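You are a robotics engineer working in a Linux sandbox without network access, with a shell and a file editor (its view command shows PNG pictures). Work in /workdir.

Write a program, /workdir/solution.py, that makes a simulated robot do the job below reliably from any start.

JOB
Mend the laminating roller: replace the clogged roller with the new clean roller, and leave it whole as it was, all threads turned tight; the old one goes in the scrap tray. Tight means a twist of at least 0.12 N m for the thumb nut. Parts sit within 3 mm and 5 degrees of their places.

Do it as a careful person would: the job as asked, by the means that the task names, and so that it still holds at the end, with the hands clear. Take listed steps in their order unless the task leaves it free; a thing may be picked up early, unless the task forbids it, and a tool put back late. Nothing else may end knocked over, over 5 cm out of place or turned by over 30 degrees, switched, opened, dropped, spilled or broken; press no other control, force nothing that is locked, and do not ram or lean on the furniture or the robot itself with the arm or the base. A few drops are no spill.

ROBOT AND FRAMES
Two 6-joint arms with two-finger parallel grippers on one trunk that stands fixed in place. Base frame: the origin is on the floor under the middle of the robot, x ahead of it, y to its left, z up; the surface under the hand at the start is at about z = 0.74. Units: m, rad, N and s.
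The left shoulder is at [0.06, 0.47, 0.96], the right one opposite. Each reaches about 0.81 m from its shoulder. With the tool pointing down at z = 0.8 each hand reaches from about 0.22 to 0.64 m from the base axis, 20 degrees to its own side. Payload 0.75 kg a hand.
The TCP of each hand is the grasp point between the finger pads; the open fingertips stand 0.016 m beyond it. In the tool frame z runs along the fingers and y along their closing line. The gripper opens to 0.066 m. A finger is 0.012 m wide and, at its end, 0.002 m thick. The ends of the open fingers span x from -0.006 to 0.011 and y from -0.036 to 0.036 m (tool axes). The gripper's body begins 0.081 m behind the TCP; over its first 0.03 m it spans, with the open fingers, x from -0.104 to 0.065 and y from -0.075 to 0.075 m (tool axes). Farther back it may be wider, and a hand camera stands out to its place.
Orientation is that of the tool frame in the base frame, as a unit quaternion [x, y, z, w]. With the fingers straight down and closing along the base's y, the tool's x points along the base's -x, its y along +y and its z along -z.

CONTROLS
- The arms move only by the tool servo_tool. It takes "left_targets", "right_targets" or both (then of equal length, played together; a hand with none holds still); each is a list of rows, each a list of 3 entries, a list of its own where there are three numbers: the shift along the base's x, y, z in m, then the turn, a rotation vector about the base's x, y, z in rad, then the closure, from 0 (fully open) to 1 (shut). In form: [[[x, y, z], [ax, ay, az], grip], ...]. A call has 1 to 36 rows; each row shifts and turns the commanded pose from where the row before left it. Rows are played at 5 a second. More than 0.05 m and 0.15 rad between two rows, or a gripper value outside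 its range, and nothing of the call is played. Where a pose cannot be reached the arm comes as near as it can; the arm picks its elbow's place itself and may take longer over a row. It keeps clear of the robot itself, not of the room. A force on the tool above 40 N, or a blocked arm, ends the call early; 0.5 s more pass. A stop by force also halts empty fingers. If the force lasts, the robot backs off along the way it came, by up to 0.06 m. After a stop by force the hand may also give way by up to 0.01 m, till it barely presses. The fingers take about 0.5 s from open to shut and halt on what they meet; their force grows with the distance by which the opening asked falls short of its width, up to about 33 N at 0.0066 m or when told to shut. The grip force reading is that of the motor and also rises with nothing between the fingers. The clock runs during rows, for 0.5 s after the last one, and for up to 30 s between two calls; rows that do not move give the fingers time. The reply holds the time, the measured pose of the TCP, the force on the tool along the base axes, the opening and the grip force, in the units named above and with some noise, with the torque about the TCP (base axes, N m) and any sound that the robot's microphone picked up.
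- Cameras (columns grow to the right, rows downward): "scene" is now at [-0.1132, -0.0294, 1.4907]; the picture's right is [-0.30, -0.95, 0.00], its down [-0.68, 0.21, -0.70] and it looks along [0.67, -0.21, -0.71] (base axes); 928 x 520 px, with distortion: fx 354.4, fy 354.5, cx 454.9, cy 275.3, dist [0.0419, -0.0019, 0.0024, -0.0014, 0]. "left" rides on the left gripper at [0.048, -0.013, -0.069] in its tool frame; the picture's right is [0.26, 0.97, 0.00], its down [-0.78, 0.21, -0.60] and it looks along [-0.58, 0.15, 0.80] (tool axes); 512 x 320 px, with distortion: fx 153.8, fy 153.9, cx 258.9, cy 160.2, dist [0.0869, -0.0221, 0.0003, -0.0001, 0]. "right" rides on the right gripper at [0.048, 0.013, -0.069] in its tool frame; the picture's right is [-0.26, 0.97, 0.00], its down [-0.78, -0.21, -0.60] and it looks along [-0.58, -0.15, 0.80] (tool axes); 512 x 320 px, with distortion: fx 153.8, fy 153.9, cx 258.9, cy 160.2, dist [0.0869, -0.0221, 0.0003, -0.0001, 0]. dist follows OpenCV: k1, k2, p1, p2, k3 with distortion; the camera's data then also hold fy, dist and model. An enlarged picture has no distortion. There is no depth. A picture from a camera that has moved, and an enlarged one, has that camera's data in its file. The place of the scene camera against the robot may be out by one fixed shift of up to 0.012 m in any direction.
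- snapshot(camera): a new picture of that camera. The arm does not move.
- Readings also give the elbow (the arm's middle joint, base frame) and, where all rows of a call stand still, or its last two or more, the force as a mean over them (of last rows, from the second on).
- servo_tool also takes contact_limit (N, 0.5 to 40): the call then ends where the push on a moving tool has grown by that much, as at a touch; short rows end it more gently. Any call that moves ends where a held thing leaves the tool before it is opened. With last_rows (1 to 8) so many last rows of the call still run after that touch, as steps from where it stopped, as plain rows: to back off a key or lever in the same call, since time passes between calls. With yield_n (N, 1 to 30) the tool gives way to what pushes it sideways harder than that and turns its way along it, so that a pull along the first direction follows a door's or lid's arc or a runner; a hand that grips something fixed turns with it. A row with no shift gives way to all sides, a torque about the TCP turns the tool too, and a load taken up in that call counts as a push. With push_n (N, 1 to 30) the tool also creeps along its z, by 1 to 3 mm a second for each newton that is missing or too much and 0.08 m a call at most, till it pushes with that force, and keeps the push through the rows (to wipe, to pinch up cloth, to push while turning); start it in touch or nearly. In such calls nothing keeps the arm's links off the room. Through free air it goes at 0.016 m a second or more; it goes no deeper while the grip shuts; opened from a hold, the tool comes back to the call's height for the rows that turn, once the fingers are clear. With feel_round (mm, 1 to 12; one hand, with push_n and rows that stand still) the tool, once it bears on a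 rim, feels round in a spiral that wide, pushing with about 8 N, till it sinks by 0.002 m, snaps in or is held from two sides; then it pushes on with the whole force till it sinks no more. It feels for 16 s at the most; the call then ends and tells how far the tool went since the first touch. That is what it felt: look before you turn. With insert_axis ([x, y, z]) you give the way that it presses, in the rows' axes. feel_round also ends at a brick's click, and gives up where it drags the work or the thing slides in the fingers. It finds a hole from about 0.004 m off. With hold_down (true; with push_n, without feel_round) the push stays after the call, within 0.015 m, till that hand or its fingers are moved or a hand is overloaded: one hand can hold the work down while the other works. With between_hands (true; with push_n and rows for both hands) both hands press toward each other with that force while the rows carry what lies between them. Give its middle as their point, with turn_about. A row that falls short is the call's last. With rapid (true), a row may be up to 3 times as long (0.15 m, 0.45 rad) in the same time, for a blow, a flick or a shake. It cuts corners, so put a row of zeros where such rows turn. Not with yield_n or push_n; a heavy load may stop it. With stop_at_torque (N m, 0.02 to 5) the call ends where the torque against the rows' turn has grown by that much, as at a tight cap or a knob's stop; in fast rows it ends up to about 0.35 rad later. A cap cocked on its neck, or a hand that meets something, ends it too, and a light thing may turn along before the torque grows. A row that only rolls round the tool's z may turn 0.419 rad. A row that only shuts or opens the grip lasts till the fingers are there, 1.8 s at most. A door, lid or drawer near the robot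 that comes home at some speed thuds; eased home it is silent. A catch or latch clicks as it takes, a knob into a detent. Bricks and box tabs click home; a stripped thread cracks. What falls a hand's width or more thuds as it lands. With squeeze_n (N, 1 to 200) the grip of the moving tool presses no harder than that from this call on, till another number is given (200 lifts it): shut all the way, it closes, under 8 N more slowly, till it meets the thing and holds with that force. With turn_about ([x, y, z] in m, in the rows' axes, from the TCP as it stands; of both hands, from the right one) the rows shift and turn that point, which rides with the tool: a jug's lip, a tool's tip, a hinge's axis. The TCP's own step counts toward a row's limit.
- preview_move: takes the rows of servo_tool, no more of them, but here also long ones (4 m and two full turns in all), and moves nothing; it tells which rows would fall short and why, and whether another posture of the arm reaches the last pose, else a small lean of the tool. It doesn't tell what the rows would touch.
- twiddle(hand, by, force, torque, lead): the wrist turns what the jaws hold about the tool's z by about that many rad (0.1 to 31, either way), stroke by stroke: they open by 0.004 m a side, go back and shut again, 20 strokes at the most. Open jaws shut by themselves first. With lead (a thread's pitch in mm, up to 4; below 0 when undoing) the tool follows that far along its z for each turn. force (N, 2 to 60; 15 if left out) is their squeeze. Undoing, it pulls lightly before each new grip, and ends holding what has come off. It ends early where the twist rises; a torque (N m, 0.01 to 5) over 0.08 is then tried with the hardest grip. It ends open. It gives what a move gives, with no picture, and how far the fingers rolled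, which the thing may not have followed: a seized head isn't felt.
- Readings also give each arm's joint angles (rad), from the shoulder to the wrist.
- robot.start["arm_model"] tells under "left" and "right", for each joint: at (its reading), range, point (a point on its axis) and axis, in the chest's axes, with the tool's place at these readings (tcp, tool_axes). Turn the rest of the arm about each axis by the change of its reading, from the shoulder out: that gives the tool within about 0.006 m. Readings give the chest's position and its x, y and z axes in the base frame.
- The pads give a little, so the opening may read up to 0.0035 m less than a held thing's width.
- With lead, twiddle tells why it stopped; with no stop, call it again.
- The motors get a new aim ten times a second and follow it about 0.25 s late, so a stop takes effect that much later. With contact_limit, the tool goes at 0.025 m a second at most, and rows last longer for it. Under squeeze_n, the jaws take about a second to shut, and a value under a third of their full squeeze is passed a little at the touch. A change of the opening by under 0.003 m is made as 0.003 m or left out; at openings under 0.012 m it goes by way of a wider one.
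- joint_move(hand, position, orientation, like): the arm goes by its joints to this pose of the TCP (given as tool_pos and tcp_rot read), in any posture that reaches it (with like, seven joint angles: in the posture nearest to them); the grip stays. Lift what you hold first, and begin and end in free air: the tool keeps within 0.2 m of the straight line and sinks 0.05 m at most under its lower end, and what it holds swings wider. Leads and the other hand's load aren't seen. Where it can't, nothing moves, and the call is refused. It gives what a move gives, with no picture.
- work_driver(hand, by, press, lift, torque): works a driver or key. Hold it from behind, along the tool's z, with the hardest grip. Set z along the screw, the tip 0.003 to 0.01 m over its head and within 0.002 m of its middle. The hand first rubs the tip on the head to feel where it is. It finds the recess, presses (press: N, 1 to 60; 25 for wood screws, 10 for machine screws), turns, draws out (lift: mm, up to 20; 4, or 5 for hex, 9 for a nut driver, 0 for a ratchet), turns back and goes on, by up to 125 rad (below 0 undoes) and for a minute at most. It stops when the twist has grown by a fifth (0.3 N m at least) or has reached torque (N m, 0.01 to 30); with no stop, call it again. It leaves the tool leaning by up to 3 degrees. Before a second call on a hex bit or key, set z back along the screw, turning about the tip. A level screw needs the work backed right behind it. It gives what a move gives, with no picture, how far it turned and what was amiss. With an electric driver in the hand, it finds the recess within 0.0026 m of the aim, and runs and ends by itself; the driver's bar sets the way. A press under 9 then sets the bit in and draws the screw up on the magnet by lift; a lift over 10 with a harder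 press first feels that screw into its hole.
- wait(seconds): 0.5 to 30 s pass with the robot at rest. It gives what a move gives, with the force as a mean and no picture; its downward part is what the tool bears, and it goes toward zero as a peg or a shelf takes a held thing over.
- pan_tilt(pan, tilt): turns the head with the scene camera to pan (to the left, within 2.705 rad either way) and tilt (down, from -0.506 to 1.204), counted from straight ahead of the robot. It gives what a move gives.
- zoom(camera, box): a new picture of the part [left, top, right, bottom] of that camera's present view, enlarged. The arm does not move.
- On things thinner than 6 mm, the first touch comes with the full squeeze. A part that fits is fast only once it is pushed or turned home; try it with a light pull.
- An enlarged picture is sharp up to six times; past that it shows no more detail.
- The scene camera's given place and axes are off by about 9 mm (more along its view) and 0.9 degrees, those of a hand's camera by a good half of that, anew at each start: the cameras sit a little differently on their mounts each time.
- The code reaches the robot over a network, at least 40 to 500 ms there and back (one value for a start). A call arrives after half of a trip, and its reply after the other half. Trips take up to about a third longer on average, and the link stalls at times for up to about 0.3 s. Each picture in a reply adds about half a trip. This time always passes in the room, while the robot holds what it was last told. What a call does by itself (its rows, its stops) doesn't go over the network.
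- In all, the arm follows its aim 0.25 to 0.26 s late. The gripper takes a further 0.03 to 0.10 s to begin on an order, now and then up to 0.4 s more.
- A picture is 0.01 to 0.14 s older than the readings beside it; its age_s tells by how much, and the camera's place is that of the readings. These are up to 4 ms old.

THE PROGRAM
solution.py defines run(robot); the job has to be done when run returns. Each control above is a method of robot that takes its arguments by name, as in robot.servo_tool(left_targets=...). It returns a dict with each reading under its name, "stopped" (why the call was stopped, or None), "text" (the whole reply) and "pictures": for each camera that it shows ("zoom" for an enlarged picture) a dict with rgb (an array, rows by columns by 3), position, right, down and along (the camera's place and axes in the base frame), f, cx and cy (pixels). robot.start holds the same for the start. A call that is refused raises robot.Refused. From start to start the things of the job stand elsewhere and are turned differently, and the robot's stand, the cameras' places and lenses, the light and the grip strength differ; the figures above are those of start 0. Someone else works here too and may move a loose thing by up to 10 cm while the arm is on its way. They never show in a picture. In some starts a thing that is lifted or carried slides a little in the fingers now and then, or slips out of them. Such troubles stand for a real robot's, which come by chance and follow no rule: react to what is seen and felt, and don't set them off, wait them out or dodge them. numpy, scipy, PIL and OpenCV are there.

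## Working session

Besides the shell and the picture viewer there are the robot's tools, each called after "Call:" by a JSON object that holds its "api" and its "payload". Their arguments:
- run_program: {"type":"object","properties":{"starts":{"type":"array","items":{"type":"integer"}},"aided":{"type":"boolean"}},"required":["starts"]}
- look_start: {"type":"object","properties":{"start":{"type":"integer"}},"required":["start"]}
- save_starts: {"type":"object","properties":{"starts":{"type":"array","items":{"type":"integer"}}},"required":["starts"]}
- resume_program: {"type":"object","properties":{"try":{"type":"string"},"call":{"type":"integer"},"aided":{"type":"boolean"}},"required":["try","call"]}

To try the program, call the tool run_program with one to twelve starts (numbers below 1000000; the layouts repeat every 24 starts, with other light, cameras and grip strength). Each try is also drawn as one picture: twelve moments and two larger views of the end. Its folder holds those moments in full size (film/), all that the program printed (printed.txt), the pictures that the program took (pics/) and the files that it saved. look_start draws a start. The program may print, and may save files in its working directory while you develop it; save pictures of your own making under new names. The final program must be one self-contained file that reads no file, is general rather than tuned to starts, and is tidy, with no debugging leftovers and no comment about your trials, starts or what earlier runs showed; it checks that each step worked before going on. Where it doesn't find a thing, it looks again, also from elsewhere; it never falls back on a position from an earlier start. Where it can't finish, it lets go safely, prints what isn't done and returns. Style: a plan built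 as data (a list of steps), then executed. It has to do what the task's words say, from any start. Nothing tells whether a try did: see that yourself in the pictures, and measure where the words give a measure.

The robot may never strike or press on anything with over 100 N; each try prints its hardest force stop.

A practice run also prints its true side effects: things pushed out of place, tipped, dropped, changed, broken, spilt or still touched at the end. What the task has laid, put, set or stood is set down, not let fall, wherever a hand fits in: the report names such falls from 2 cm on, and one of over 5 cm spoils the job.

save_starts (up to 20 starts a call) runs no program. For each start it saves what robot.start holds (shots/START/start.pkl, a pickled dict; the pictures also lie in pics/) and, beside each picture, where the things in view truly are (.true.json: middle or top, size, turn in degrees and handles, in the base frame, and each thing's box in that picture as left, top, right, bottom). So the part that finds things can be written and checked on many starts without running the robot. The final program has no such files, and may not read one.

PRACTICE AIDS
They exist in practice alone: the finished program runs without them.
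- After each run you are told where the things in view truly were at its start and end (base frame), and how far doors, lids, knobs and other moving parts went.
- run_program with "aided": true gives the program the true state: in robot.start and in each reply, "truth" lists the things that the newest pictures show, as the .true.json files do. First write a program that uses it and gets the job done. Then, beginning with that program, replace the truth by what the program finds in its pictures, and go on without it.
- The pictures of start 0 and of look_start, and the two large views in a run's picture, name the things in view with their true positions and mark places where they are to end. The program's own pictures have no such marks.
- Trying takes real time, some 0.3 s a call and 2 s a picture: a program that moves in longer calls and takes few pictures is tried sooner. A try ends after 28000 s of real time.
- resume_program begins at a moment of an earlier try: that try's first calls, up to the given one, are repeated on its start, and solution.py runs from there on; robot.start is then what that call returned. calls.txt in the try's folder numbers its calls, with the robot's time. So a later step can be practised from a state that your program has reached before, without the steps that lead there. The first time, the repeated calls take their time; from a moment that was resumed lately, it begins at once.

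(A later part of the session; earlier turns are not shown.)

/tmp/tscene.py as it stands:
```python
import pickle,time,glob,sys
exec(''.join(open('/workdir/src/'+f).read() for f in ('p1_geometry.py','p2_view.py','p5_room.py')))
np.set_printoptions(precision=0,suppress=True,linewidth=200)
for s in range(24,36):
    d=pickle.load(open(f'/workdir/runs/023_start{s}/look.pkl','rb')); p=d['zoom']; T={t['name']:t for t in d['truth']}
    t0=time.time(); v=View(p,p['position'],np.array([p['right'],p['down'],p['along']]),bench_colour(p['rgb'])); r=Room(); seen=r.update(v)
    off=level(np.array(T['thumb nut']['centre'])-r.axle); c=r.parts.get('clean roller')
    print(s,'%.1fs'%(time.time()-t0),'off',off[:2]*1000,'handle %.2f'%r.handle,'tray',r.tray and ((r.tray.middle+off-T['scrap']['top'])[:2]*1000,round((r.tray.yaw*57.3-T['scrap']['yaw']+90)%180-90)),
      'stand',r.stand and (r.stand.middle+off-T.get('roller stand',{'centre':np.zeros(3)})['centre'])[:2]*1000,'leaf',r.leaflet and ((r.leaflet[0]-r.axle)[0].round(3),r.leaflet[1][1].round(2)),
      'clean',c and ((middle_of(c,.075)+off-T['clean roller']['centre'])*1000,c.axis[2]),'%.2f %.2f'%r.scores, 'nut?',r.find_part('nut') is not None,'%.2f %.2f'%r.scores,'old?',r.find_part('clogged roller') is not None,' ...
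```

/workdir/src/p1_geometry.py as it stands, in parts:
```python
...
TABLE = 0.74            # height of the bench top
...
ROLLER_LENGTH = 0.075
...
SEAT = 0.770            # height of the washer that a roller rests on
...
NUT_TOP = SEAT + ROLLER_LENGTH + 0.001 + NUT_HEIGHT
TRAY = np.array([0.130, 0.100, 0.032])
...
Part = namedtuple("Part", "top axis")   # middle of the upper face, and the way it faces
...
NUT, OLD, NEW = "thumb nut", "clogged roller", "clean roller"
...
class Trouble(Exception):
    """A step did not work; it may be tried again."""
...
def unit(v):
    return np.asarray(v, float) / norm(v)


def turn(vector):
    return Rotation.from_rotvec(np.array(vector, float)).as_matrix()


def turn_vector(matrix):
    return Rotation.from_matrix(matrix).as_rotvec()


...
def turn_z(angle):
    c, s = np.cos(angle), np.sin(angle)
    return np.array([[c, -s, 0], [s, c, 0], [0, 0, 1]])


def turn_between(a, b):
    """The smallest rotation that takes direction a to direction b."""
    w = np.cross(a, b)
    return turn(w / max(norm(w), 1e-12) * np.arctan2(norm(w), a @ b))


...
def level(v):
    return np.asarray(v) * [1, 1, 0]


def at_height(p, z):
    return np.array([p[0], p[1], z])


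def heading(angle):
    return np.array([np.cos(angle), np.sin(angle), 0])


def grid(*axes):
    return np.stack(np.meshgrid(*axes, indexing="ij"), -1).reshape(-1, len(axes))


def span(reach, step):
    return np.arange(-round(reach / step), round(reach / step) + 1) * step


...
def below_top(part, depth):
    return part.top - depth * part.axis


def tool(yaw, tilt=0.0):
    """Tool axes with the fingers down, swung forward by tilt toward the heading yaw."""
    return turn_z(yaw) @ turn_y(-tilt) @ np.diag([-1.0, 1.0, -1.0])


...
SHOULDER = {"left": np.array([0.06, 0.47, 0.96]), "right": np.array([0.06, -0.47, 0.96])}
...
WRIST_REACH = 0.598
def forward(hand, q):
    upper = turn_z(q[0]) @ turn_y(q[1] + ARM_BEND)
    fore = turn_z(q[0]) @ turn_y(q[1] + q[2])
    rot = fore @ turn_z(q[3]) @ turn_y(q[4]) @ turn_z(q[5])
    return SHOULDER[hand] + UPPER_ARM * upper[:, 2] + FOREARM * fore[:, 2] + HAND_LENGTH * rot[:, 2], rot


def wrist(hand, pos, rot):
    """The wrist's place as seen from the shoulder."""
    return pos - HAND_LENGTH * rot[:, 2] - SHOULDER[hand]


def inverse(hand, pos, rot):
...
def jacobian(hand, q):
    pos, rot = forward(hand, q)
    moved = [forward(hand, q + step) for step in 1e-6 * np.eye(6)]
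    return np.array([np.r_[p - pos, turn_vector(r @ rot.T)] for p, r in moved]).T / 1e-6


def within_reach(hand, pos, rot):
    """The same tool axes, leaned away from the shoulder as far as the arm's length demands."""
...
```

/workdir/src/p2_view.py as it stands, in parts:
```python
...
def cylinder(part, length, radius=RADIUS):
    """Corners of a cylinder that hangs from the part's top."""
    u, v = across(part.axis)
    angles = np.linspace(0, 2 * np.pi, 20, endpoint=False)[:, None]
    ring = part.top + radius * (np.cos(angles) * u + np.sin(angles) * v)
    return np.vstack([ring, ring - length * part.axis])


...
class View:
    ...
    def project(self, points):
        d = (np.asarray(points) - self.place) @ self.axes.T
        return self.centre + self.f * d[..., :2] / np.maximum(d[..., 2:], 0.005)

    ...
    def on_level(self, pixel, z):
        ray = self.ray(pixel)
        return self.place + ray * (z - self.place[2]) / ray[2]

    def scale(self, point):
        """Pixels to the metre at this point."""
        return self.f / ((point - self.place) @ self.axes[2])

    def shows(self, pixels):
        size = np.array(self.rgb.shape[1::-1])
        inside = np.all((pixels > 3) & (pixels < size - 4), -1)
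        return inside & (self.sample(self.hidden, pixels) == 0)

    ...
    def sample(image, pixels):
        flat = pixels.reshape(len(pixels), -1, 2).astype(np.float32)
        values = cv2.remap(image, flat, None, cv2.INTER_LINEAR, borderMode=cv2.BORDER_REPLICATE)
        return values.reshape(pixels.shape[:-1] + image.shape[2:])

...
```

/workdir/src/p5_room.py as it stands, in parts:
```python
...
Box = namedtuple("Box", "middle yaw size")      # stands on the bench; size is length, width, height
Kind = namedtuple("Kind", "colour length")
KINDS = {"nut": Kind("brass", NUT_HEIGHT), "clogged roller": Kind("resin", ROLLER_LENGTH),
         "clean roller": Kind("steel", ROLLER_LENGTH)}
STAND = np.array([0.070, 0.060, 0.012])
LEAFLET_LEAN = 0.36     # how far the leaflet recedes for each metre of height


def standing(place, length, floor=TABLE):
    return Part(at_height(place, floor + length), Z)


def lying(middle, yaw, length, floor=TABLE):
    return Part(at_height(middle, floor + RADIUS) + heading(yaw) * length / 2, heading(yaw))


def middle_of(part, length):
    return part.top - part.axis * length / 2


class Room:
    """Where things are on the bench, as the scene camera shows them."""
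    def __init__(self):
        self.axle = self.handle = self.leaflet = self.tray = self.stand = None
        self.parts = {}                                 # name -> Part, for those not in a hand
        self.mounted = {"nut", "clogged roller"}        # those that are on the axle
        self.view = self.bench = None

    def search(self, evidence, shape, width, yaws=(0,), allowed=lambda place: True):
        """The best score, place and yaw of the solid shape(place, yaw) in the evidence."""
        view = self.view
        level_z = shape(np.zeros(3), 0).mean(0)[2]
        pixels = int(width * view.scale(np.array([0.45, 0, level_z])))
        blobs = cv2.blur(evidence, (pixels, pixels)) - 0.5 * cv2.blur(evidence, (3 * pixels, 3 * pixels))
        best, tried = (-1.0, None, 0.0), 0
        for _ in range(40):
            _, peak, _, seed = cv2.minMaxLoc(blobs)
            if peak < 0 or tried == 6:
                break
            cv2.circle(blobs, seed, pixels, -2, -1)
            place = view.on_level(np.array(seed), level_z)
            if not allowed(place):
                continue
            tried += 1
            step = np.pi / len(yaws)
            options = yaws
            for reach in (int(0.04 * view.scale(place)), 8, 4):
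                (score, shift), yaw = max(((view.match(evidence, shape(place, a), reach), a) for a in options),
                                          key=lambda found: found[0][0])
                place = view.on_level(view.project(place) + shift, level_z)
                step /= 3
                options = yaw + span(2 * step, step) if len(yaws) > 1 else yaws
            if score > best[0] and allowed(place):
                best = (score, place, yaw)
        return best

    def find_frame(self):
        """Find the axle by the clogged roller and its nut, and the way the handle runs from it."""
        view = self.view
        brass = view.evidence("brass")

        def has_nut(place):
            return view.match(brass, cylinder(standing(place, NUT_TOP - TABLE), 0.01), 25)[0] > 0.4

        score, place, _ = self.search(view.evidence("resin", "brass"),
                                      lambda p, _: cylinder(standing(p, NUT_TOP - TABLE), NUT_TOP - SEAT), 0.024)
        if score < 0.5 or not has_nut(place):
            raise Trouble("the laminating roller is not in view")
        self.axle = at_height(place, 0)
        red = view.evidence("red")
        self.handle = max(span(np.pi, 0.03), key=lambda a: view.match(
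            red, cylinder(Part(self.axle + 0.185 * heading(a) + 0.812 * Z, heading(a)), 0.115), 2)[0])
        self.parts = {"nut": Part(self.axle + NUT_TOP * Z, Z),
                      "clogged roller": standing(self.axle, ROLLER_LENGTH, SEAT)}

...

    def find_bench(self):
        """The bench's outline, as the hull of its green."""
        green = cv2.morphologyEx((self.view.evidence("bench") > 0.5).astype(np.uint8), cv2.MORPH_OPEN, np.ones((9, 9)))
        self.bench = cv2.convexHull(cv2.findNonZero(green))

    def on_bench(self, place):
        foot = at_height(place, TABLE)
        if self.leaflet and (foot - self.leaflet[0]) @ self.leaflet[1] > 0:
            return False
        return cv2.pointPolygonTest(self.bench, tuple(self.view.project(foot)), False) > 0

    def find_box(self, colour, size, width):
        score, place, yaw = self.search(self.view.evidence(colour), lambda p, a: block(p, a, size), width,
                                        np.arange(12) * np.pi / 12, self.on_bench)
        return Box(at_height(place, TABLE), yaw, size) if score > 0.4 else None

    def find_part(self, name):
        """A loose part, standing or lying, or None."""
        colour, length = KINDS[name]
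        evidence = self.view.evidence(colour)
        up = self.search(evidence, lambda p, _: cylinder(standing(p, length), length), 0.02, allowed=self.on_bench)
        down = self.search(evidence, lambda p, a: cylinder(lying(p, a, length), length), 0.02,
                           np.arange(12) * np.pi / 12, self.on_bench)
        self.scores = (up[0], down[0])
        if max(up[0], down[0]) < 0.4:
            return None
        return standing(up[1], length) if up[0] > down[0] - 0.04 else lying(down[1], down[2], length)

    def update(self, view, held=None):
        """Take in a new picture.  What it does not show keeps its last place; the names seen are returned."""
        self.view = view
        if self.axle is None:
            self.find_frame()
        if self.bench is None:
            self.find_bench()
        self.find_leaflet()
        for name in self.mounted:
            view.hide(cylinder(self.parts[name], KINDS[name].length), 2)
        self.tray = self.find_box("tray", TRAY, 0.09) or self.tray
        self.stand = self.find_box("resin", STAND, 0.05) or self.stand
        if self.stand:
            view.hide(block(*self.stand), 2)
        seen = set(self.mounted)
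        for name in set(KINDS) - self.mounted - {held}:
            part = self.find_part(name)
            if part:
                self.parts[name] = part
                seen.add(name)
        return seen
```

```bash
cd /workdir/src; cat > p4_arm.py <<'E'
# ------------------------------------------------------------------- the arms

PLAY = np.array([0.006, 0.014, 0.003, 0.002, 0.002, 0.004])     # what friction costs each joint, in rad
WRIST_JOINTS = [2, 3, 4, 5]                                     # these have little play
POSE_WEIGHTS = np.r_[[1 / 0.0002] * 3, [1 / 0.01] * 3]
OPEN, AJAR, SHUT = 0.28, 0.45, 1.0


class Link:
    """The robot's controls, with its newest readings."""

    def __init__(self, robot):
        self.robot, self.state = robot, robot.start

    def __call__(self, control, **arguments):
        try:
            reply = getattr(self.robot, control)(**arguments)
        except self.robot.Refused as refusal:
            raise Trouble(f"{control} was refused: {refusal}") from None
        if "left_tool_pos" in reply:
            self.state = reply
        return reply

    def zoom(self, camera, pixels, size, most):
        """An enlarged picture that takes in these pixels."""
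        half = size * np.clip(np.max(np.ptp(pixels, axis=0) / size), 1 / most, 1) / 2
        middle = np.clip((pixels.min(0) + pixels.max(0)) / 2, half, size - half)
        box = np.round(np.r_[middle - half, middle + half]).astype(int).tolist()
        return self("zoom", camera=camera, box=box)["pictures"]["zoom"]


class Arm:
    """One arm.  Its poses are the motors' readings, set upright by the lean that its camera has seen."""

    def __init__(self, link, hand):
        self.link, self.hand, self.eye = link, hand, Eye(link, hand)
        self.rest = SHOULDER[hand] + [0.27, 0, 0.16]
        self.parked = False
        self.aim = self.read()          # the pose last commanded
        self.closure = 0.0
        self.sag = np.zeros(6)          # the joints' readings less their commands
        self.lean = np.zeros(3)         # from the read to the true tool axes, seen along the arm
        self.offset = np.zeros(3)       # where this hand reads a place, less where the room has it
        self.load = self.hold = None    # the name of what it carries, and how that lies in the tool frame

    def reading(self, name):
        return self.link.state[f"{self.hand}_{name}"]

    def read(self):
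        return np.array(self.reading("tool_pos")), Rotation.from_quat(self.reading("tcp_rot")).as_matrix()

    def joints(self):
        return inverse(self.hand, *self.read())

    def bearing(self, pos):
        out = pos - SHOULDER[self.hand]
        return np.arctan2(out[1], out[0])

    def upright(self, pos):
        return turn(turn_z(self.bearing(pos)) @ self.lean)

    def pose(self):
        pos, rot = self.read()
        return pos, self.upright(pos) @ rot

    def as_read(self, pos, rot):
        return pos, within_reach(self.hand, pos, self.upright(pos).T @ rot)

    def plumb(self, axis):
        """Learn the lean from an axis in the tool frame that is truly vertical."""
        pos, rot = self.read()
        self.lean = turn_z(-self.bearing(pos)) @ turn_vector(turn_between(rot @ axis, Z))

    def park(self):
        """Go to the rest pose by the joints, which also makes the commanded pose known again."""
        pos, rot = self.read()
        rot = tool(0) if rot[2, 2] > -0.9 else rot
        ways = [(self.rest, tool(0))]
        if pos[2] < 1.06 and norm(level(pos - self.rest)) > 0.05:
            ways.insert(0, (at_height(pos, 1.08), within_reach(self.hand, at_height(pos, 1.08), rot)))
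        for pos, rot in ways:
            reply = self.link("joint_move", hand=self.hand, position=pos.tolist(),
                              orientation=Rotation.from_matrix(rot).as_quat().tolist())
            if reply["stopped"]:
                self.aim = self.read()
                raise Trouble(reply["stopped"])
            self.aim = pos, rot
        self.sag = self.joints() - inverse(self.hand, *self.aim)
        self.parked = True

    def play(self, poses, **options):
        """Command these poses one after another."""
        self.parked = False
        for first in range(0, len(poses), 36):
            rows, aim = [], self.aim
            for pos, rot in poses[first:first + 36]:
                rows.append([(pos - aim[0]).tolist(), turn_vector(rot @ aim[1].T).tolist(), self.closure])
                aim = pos, rot
            reply = self.link("servo_tool", **{self.hand + "_targets": rows}, **options)
            self.aim = self.read() if reply["stopped"] else aim
            if self.load and self.reading("gripper_width") < 0.012:
                raise Trouble(f"the {self.load} slipped out of the fingers")
            if reply["stopped"]:
                raise Trouble(reply["stopped"])

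    def play_joints(self, path):
        poses, last = [], inverse(self.hand, *self.aim)
        for q in path:
            (p0, r0), (p1, r1) = forward(self.hand, last), forward(self.hand, q)
            count = int(max(norm(p1 - p0) / 0.04, norm(turn_vector(r1 @ r0.T)) / 0.125)) + 1
            poses += [forward(self.hand, last + (q - last) * (i + 1) / count) for i in range(count)]
            last = q
        self.play(poses)

    def follow(self, poses, learn=True):
        """Follow poses given as read, leading each joint by its play, and end with the joints relaxed."""
        path = np.array([inverse(self.hand, *self.aim)] + [inverse(self.hand, *pose) - self.sag for pose in poses])
        lead = np.clip(np.diff(path, axis=0) / 0.0005, -1, 1) * PLAY
        self.play_joints([*(path[1:] + lead), path[-1] + lead[-1], path[-1] + lead[-1], path[-1]])
        if learn:
            self.sag = self.joints() - path[-1]

    def line(self, start, end, step=0.02):
        """Poses on the straight line between two poses given as read, eased at both ends."""
        (p0, r0), (p1, r1) = start, end
        q0, q1 = inverse(self.hand, p0, r0), inverse(self.hand, p1, r1)
        swing = turn_vector(r1 @ r0.T)
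        by_joints = norm(swing) > 0.3 or abs(q1[5] - q0[5]) > 1.5
        count = int(max(norm(p1 - p0) / step, norm(swing) / 0.085, np.abs(q1 - q0).max() / 0.085)) + 2
        poses = []
        for t in np.arange(1, count + 1) / count:
            t -= 0.4 * np.sin(2 * np.pi * t) / (2 * np.pi)
            pos = p0 + (p1 - p0) * t
            rot = forward(self.hand, q0 + (q1 - q0) * t)[1] if by_joints else turn(swing * t) @ r0
            poses.append((pos, within_reach(self.hand, pos, rot)))
        return poses

    def expected(self):
        return forward(self.hand, inverse(self.hand, *self.aim) + self.sag)

    def move(self, pos, rot, step=0.02, learn=True):
        self.follow(self.line(self.expected(), self.as_read(pos, rot), step), learn)

    def joint_step(self, error, joints):
        slope = jacobian(self.hand, self.joints())
        step = np.zeros(6)
        step[joints] = np.linalg.lstsq(slope[:, joints] * POSE_WEIGHTS[:, None], error * POSE_WEIGHTS, rcond=None)[0]
        return step, norm((slope @ step - error)[3:])

    def settle(self, pos, rot, within=0.001):
        """Creep up on a pose, by the elbow and wrist alone where they can do it."""
        pos, rot = self.as_read(pos, rot)
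        wiggle = np.r_[0, 0, 0, 0, 0, 0.05]
        for _ in range(12):
            now, axes = self.read()
            error = np.r_[pos - now, turn_vector(rot @ axes.T)]
            if norm(error[:2]) < within and abs(error[2]) < 0.0015 and norm(error[3:]) < 0.02:
                break
            for more in ([], [0], [1], [0, 1]):
                step, slant = self.joint_step(error, more + WRIST_JOINTS)
                if slant < 0.015:
                    break
            q = inverse(self.hand, *self.aim) + step * (0.8 if norm(error[:3]) > 0.003 else 0.55)
            kick = q + 0.75 * np.clip(step / 0.001, -1, 1) * PLAY
            self.play_joints([kick + wiggle, kick - wiggle] + [kick] * bool(more) + [q])
        self.sag = self.joints() - inverse(self.hand, *self.aim)

    def nudge(self, shift):
        """A short shift by the elbow and wrist alone."""
        step = self.joint_step(np.r_[shift, 0, 0, 0], WRIST_JOINTS)[0]
        q = inverse(self.hand, *self.aim)
        self.play_joints([q + step / 2, q + step])

    def push(self, shift):
        """Shift the command, whether or not the hand can follow."""
        pos, rot = self.aim
        self.play([(pos + shift * t, rot) for t in (0.33, 0.66, 1, 1, 1)])

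    def roll(self, angle, advance=0.0):
        """Turn about the tool's z, going forward along it by advance."""
        pos, rot = self.aim
        count = int(abs(angle) / 0.4) + 1
        self.play([(pos + rot[:, 2] * advance * t, rot @ turn_z(angle * t)) for t in np.arange(1, count + 1) / count])

    def jaws(self, closure):
        if closure < SHUT:
            self.load = None
        self.closure = closure
        self.play([self.aim] * 4)

    def gripping(self):
        return self.closure == SHUT and 0.018 < self.reading("gripper_width") < 0.029


E
cat > p6_planner.py <<'E'
# ------------------------------------------------------------------- planning

def lattice(x, y, z):
    """Points all over the faces of a box given in millimetres."""
    axes = [np.linspace(a, b, int((b - a) / 16) + 2) for a, b in (x, y, z)]
    points = grid(*axes)
    return points[np.any((points == points.min(0)) | (points == points.max(0)), 1)] / 1000


def finger_points():
    sections = [(15, -1, 9, 2), (3, -5, 11, 7), (-10, -9, 15, 13), (-25, -14, 20, 17), (-42, -20, 25, 22),
                (-60, -25, 31, 22)]
    return np.array([[x, side * (24 + y), z] for z, back, front, thick in sections
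                     for x, y, side in product((back, front), (0, thick), (-1, 1))]) / 1000


FINGER_POINTS = finger_points()
BODY_POINTS = np.vstack([lattice((-33, 33), (-76, 76), (-108, -78)), lattice((44, 67), (-24, 24), (-98, -74)),
                         lattice((-112, -60), (-22, 22), (-143, -102)), lattice((-35, 35), (-35, 35), (-235, -108))])
HAND_POINTS = np.vstack([FINGER_POINTS, BODY_POINTS])
TRANSIT = 0.93      # the TCP's least height between two places of work

Stance = namedtuple("Stance", "score pos rot part")
NUT_HOLD = Part(np.array([0.001, 0, 0.004]), -Z)


def roller_hold(tilt, tip=0.002):
    """A roller gripped 30 mm under its top, with its axis at this angle to the fingers."""
    axis = np.array([-np.sin(tilt), 0, -np.cos(tilt)])
    return Part(np.array([0.002, 0, tip]) + 0.030 * axis, axis)


STANDING_HOLDS = [roller_hold(tilt) for tilt in (0.6, 0.45, 0.75, 0.9)]
LYING_HOLDS = [roller_hold(tilt, 0.008) for tilt in (0.9, -0.9, 1.0, -1.0, 1.3, -1.3)]


def is_standing(part):
    return abs(part.axis[2]) > 0.7


def frame(axis, side):
    side = unit(side - (side @ axis) * axis)
    return np.c_[axis, side, np.cross(axis, side)]


def pose_for(hold, part, side):
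    """The tool pose in which the held part lies on this one, with the jaws closing along side."""
    rot = frame(part.axis, side) @ frame(hold.axis, Y).T
    return part.top - rot @ hold.top, rot


def way_out(rot):
    """From a grip to the place where the hand waits and looks."""
    return 0.035 * Z - rot[:, 2] * (0.015 + 0.045 * min(norm(rot[:2, 2]), 0.56))


class Space:
    """The solid things on the bench, for keeping the hand clear of them."""

    def __init__(self, room, without=(), at_axle=False):
        def on_frame(start, end, width, top):
            return Box(room.axle + heading(room.handle) * (start + end) / 2, room.handle,
                       (end - start, width, top - TABLE))

        boxes = [on_frame(0, 0.045, 0.01, 0.768), on_frame(0.035, 0.19, 0.026, 0.826),
                 on_frame(0.10, 0.165, 0.10, 0.832), on_frame(0.085, 0.18, 0.19, 0.79)]
        if not at_axle:
            boxes.append(on_frame(-0.013, 0.013, 0.026, NUT_TOP))
        if room.tray:
            middle, yaw, size = room.tray
            for wall in ([1, 0, 0], [-1, 0, 0], [0, 1, 0], [0, -1, 0]):
                boxes.append(Box(middle + turn_z(yaw) @ (wall * size / 2), yaw, np.where(wall, 0.004, size)))
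        if room.stand:
            boxes += [room.stand, Box(room.stand.middle, 0, (0.008, 0.008, 0.031))]
        for name, part in room.parts.items():
            if name not in without and name not in room.mounted:
                length = KINDS[name].length
                size = (0.025, 0.025, length + 0.004) if is_standing(part) else (length, 0.025, 0.028)
                boxes.append(Box(below_top(part, length / 2), np.arctan2(part.axis[1], part.axis[0]), size))
        # Whatever stands beyond the bench's left edge is taken to be as tall as a tool chest.
        boxes.append(Box(np.array([room.axle[0] + 0.35, room.left_edge() + 0.34, 0]), 0, (1.0, 0.6, 0.23)))
        self.middles = np.array([box.middle[:2] for box in boxes])
        self.turns = np.array([turn_z(box.yaw)[:2, :2] for box in boxes])
        self.sizes = np.array([box.size for box in boxes])
        self.leaflet = room.leaflet

    def distances(self, points):
        local = np.abs((points[None, :, :2] - self.middles[:, None]) @ self.turns) - self.sizes[:, None, :2] / 2
        over = points[None, :, 2] - TABLE - self.sizes[:, 2:]
        nearest = np.sqrt((np.maximum(local, 0) ** 2).sum(2) + np.maximum(over, 0) ** 2).min(0)
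        if self.leaflet:
            ahead = (self.leaflet[0] - points) @ self.leaflet[1] + LEAFLET_LEAN * (points[:, 2] - TABLE)
            nearest = np.minimum(nearest, np.maximum(ahead, points[:, 2] - LEAFLET_TOP))
        return nearest

    def clearance(self, pos, rot):
        points = pos + HAND_POINTS @ rot.T
        heights = points[:, 2] - TABLE
        heights[:len(FINGER_POINTS)] *= 6       # fingertips have to come close to the bench
        return min(self.distances(points).min(), heights.min())

    def rate(self, hand, pos, rot, lift=0.0):
        """How good a pose is for gripping or setting down, or None where it will not do."""
        waiting = pos + way_out(rot)
        stretch = max(norm(wrist(hand, p, rot)) for p in (pos, pos + lift * Z))
        q = inverse(hand, pos, rot)
        if stretch > WRIST_REACH - 0.006 or abs(q[3]) > 1.7 or not 0.35 < q[4] < 1.95 or abs(q[5]) > 2.7:
            return None
        room = min(self.clearance(p, rot) for p in (pos, waiting, at_height(waiting, TRANSIT)))
        if room < 0.003:
            return None
        return (2 * min(room / 0.025, 1) - 0.6 * q[3] ** 2 - 0.1 * q[5] ** 2
                - 25 * max(stretch - 0.57, 0) - 2 * max(0.6 - q[4], 0))

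    def stance(self, hand, hold, parts, lift=0.0):
        """The best tool pose that puts the held part on one of these, or None."""
        found = []
        for rank, part in enumerate(parts):
            if is_standing(part):
                sides = [heading(a) for a in np.arange(32) * np.pi / 16]
            else:
                sides = [sign * unit(np.cross(Z, part.axis)) for sign in (1, -1)]
            for side in sides:
                pos, rot = pose_for(hold, part, side)
                score = self.rate(hand, pos, rot, lift) if rot[2, 2] < 0 else None
                if score is not None:
                    found.append(Stance(score - 0.03 * rank, pos, rot, part))
        return max(found, key=lambda stance: stance.score, default=None)


def ends_of(name, part):
    """The ways in which a part can be taken: a lying roller has two ends that may become its top."""
    if is_standing(part):
        return [part]
    return [part, Part(below_top(part, KINDS[name].length), -part.axis)]


E
python - <<'E'
s=open('/workdir/src/p5_room.py').read()
i=s.index('Kind = namedtuple'); j=s.index('STAND =')
s=s[:i]+s[j:]
s=s.replace('''LEAFLET_LEAN = 0.36     # how far the leaflet recedes for each metre of height
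''','''LEAFLET_LEAN = 0.36                             # how far the leaflet recedes for each metre of height
LEAFLET_TOP = 1.01
CELLS = grid(np.arange(0.15, 0.8, 0.01), span(0.55, 0.01), [TABLE])
''')
s=s.replace('''def middle_of(part, length):
    return part.top - part.axis * length / 2


''','')
s=s.replace('{"nut", "clogged roller"}        # those','{NUT, OLD}                       # those').replace('self.view = self.bench = None','''self.green = np.zeros(len(CELLS), bool)         # cells last seen as bare bench
        self.bench = np.empty((0, 1, 2), np.float32)    # the bench's outline
        self.view = None''')
s=s.replace('''{"nut": Part(self.axle + NUT_TOP * Z, Z),
                      "clogged roller": standing(self.axle, ROLLER_LENGTH, SEAT)}''','''{NUT: Part(self.axle + NUT_TOP * Z, Z), OLD: standing(self.axle, ROLLER_LENGTH, SEAT)}''')
s=s.replace("view.scale(np.array([0.45, 0, level_z]))","view.scale(view.on_level(np.array(view.hidden.shape[::-1]) / 2, level_z))")
i=s.index('    def find_bench'); j=s.index('    def find_box')
s=s[:i]+'''    def find_bench(self):
        view = self.view
        pixels = view.project(CELLS)
        bare = view.sample(cv2.erode(view.evidence("bench"), np.ones((5, 5))), pixels) > 0
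        self.green = np.where(view.shows(pixels), bare, self.green)
        corners = CELLS[self.green][:, None, :2].astype(np.float32)
        self.bench = cv2.convexHull(np.vstack([self.bench, corners]))

    def left_edge(self):
        return self.bench[..., 1].max()

    def on_bench(self, place):
        if self.leaflet and (place - self.leaflet[0]) @ self.leaflet[1] > 0:
            return False
        return cv2.pointPolygonTest(self.bench, (float(place[0]), float(place[1])), True) > -0.01

    def in_tray(self, place):
        return self.tray is not None and all(
            np.abs(turn_z(-self.tray.yaw) @ (place - self.tray.middle))[:2] < TRAY[:2] / 2 - 0.005)

'''+s[j:]
i=s.index('    def find_part'); j=s.index('    def update')
s=s[:i]+'''    def shows_bore(self, part):
        """How plainly a dark hole shows in the middle of the part's top, from 0 to 1."""
        centres = part.top + grid(span(0.004, 0.001), span(0.003, 0.001), [0])
        ring = np.array([np.zeros(3)] + [0.007 * heading(a) for a in np.arange(8) * np.pi / 4])
        shades = self.view.sample(self.view.image, self.view.project(centres[:, None] + ring)).mean(2)
        return np.clip((np.percentile(shades[:, 1:], 25, axis=1) - shades[:, 0]).max() / 0.1, 0, 1)

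    def find_part(self, name):
        """A loose part, standing or lying, or None."""
        colour, length = KINDS[name]
        evidence = self.view.evidence(colour)
        score, place, _ = self.search(evidence, lambda p, _: cylinder(standing(p, length), length), 0.02,
                                      allowed=self.on_bench)
        up = standing(place, length) if score > 0.4 else None
        if name == NUT:
            return up
        flat, middle, yaw = self.search(evidence, lambda p, a: cylinder(lying(p, a, length), length), 0.02,
                                        np.arange(12) * np.pi / 12, self.on_bench)
        if up and score + 0.2 * self.shows_bore(up) > flat + 0.1:
            return up
        return lying(middle, yaw, length) if flat > 0.4 else up

'''+s[j:]
s=s.replace('''        if self.bench is None:
            self.find_bench()
''','''        self.find_bench()
''')
open('/workdir/src/p5_room.py','w').write(s)
E
sed -i "s/'clean roller')/NEW)/; s/middle_of(c,.075)/below_top(c,.0375)/; s/,'%.2f %.2f'%r.scores//g; s/find_part('nut')/find_part(NUT)/; s/'old?',/'bore %.2f'%(r.shows_bore(c) if c else -1),'edge %.3f'%(r.left_edge()-r.axle[1]),'old?',/" /tmp/tscene.py; python /tmp/tscene.py | sed 's/np.float64//g; s/array//g'
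```

```text
24 0.8s off [12.  1.] handle -1.56 tray (([ 6., -4.]), 5) stand [512. -15.] leaf ((0.15), (0.1)) clean (([ 2., -2.,  0.]), (1.0)) nut? False bore 1.00 edge 0.221 old? False
25 0.8s off [ 12. -15.] handle -1.59 tray (([ 8., -1.]), 3) stand [518.  89.] leaf ((0.18), (-0.1)) clean (([ 1., -0.,  0.]), (1.0)) nut? False bore 1.00 edge 0.235 old? False
26 0.9s off [-18.   6.] handle -1.56 tray (([ 1., -0.]), -1) stand [515. 190.] leaf ((0.171), (0.02)) clean (([ 1., -0.,  0.]), (1.0)) nut? False bore 1.00 edge 0.236 old? False
27 0.9s off [ -1. -21.] handle -1.62 tray (([2., 2.]), 1) stand [518. 189.] leaf ((0.192), (-0.06)) clean (([ 2., -1.,  0.]), (1.0)) nut? False bore 1.00 edge 0.239 old? False
28 0.8s off [ 2. 13.] handle -1.59 tray (([-4., -1.]), 0) stand [513. 189.] leaf ((0.219), (0.04)) clean (([ 1., -0.,  0.]), (1.0)) nut? False bore 1.00 edge 0.233 old? False
29 0.9s off [-26.   8.] handle -1.56 tray (([-1.,  4.]), 0) stand [518.  93.] leaf ((0.225), (0.0)) clean (([8., 1., 0.]), (1.0)) nut? False bore 1.00 edge 0.238 old? False
30 0.9s off [ 7. 13.] handle -1.59 tray (([ 7., -1.]), -2) stand [566.  38.] leaf ((0.201), (0.02)) clean (([1., 1., 0.]), (1.0)) nut? False bore 1.00 edge 0.233 old? False
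31 0.9s off [-14.  -9.] handle -1.56 tray (([5., 1.]), 0) stand [517.  -8.] leaf ((0.174), (0.1)) clean None nut? False bore -1.00 edge 0.241 old? False
32 0.7s off [-15.  12.] handle -1.59 tray (([3., 2.]), -2) stand [613. -10.] leaf ((0.174), (-0.12)) clean (([ 0., -1.,  0.]), (1.0)) nut? False bore 1.00 edge 0.242 old? False
33 0.8s off [ -1. -20.] handle -1.59 tray (([6., 2.]), 1) stand [526. 111.] leaf ((0.192), (0.08)) clean (([ 5., -2.,  0.]), (0.0)) nut? False bore 0.00 edge 0.240 old? False
34 0.9s off [0. 2.] handle -1.56 tray (([ 1., -1.]), -2) stand [515.  38.] leaf ((0.18), (0.02)) clean (([-0., -1.,  0.]), (1.0)) nut? False bore 1.00 edge 0.232 old? False
35 0.8s off [14. 19.] handle -1.56 tray (([ 5., -4.]), 0) stand [514.  85.] leaf ((0.204), (0.0)) clean (([-2., -2.,  0.]), (1.0)) nut? False bore 1.00 edge 0.229 old? False
```

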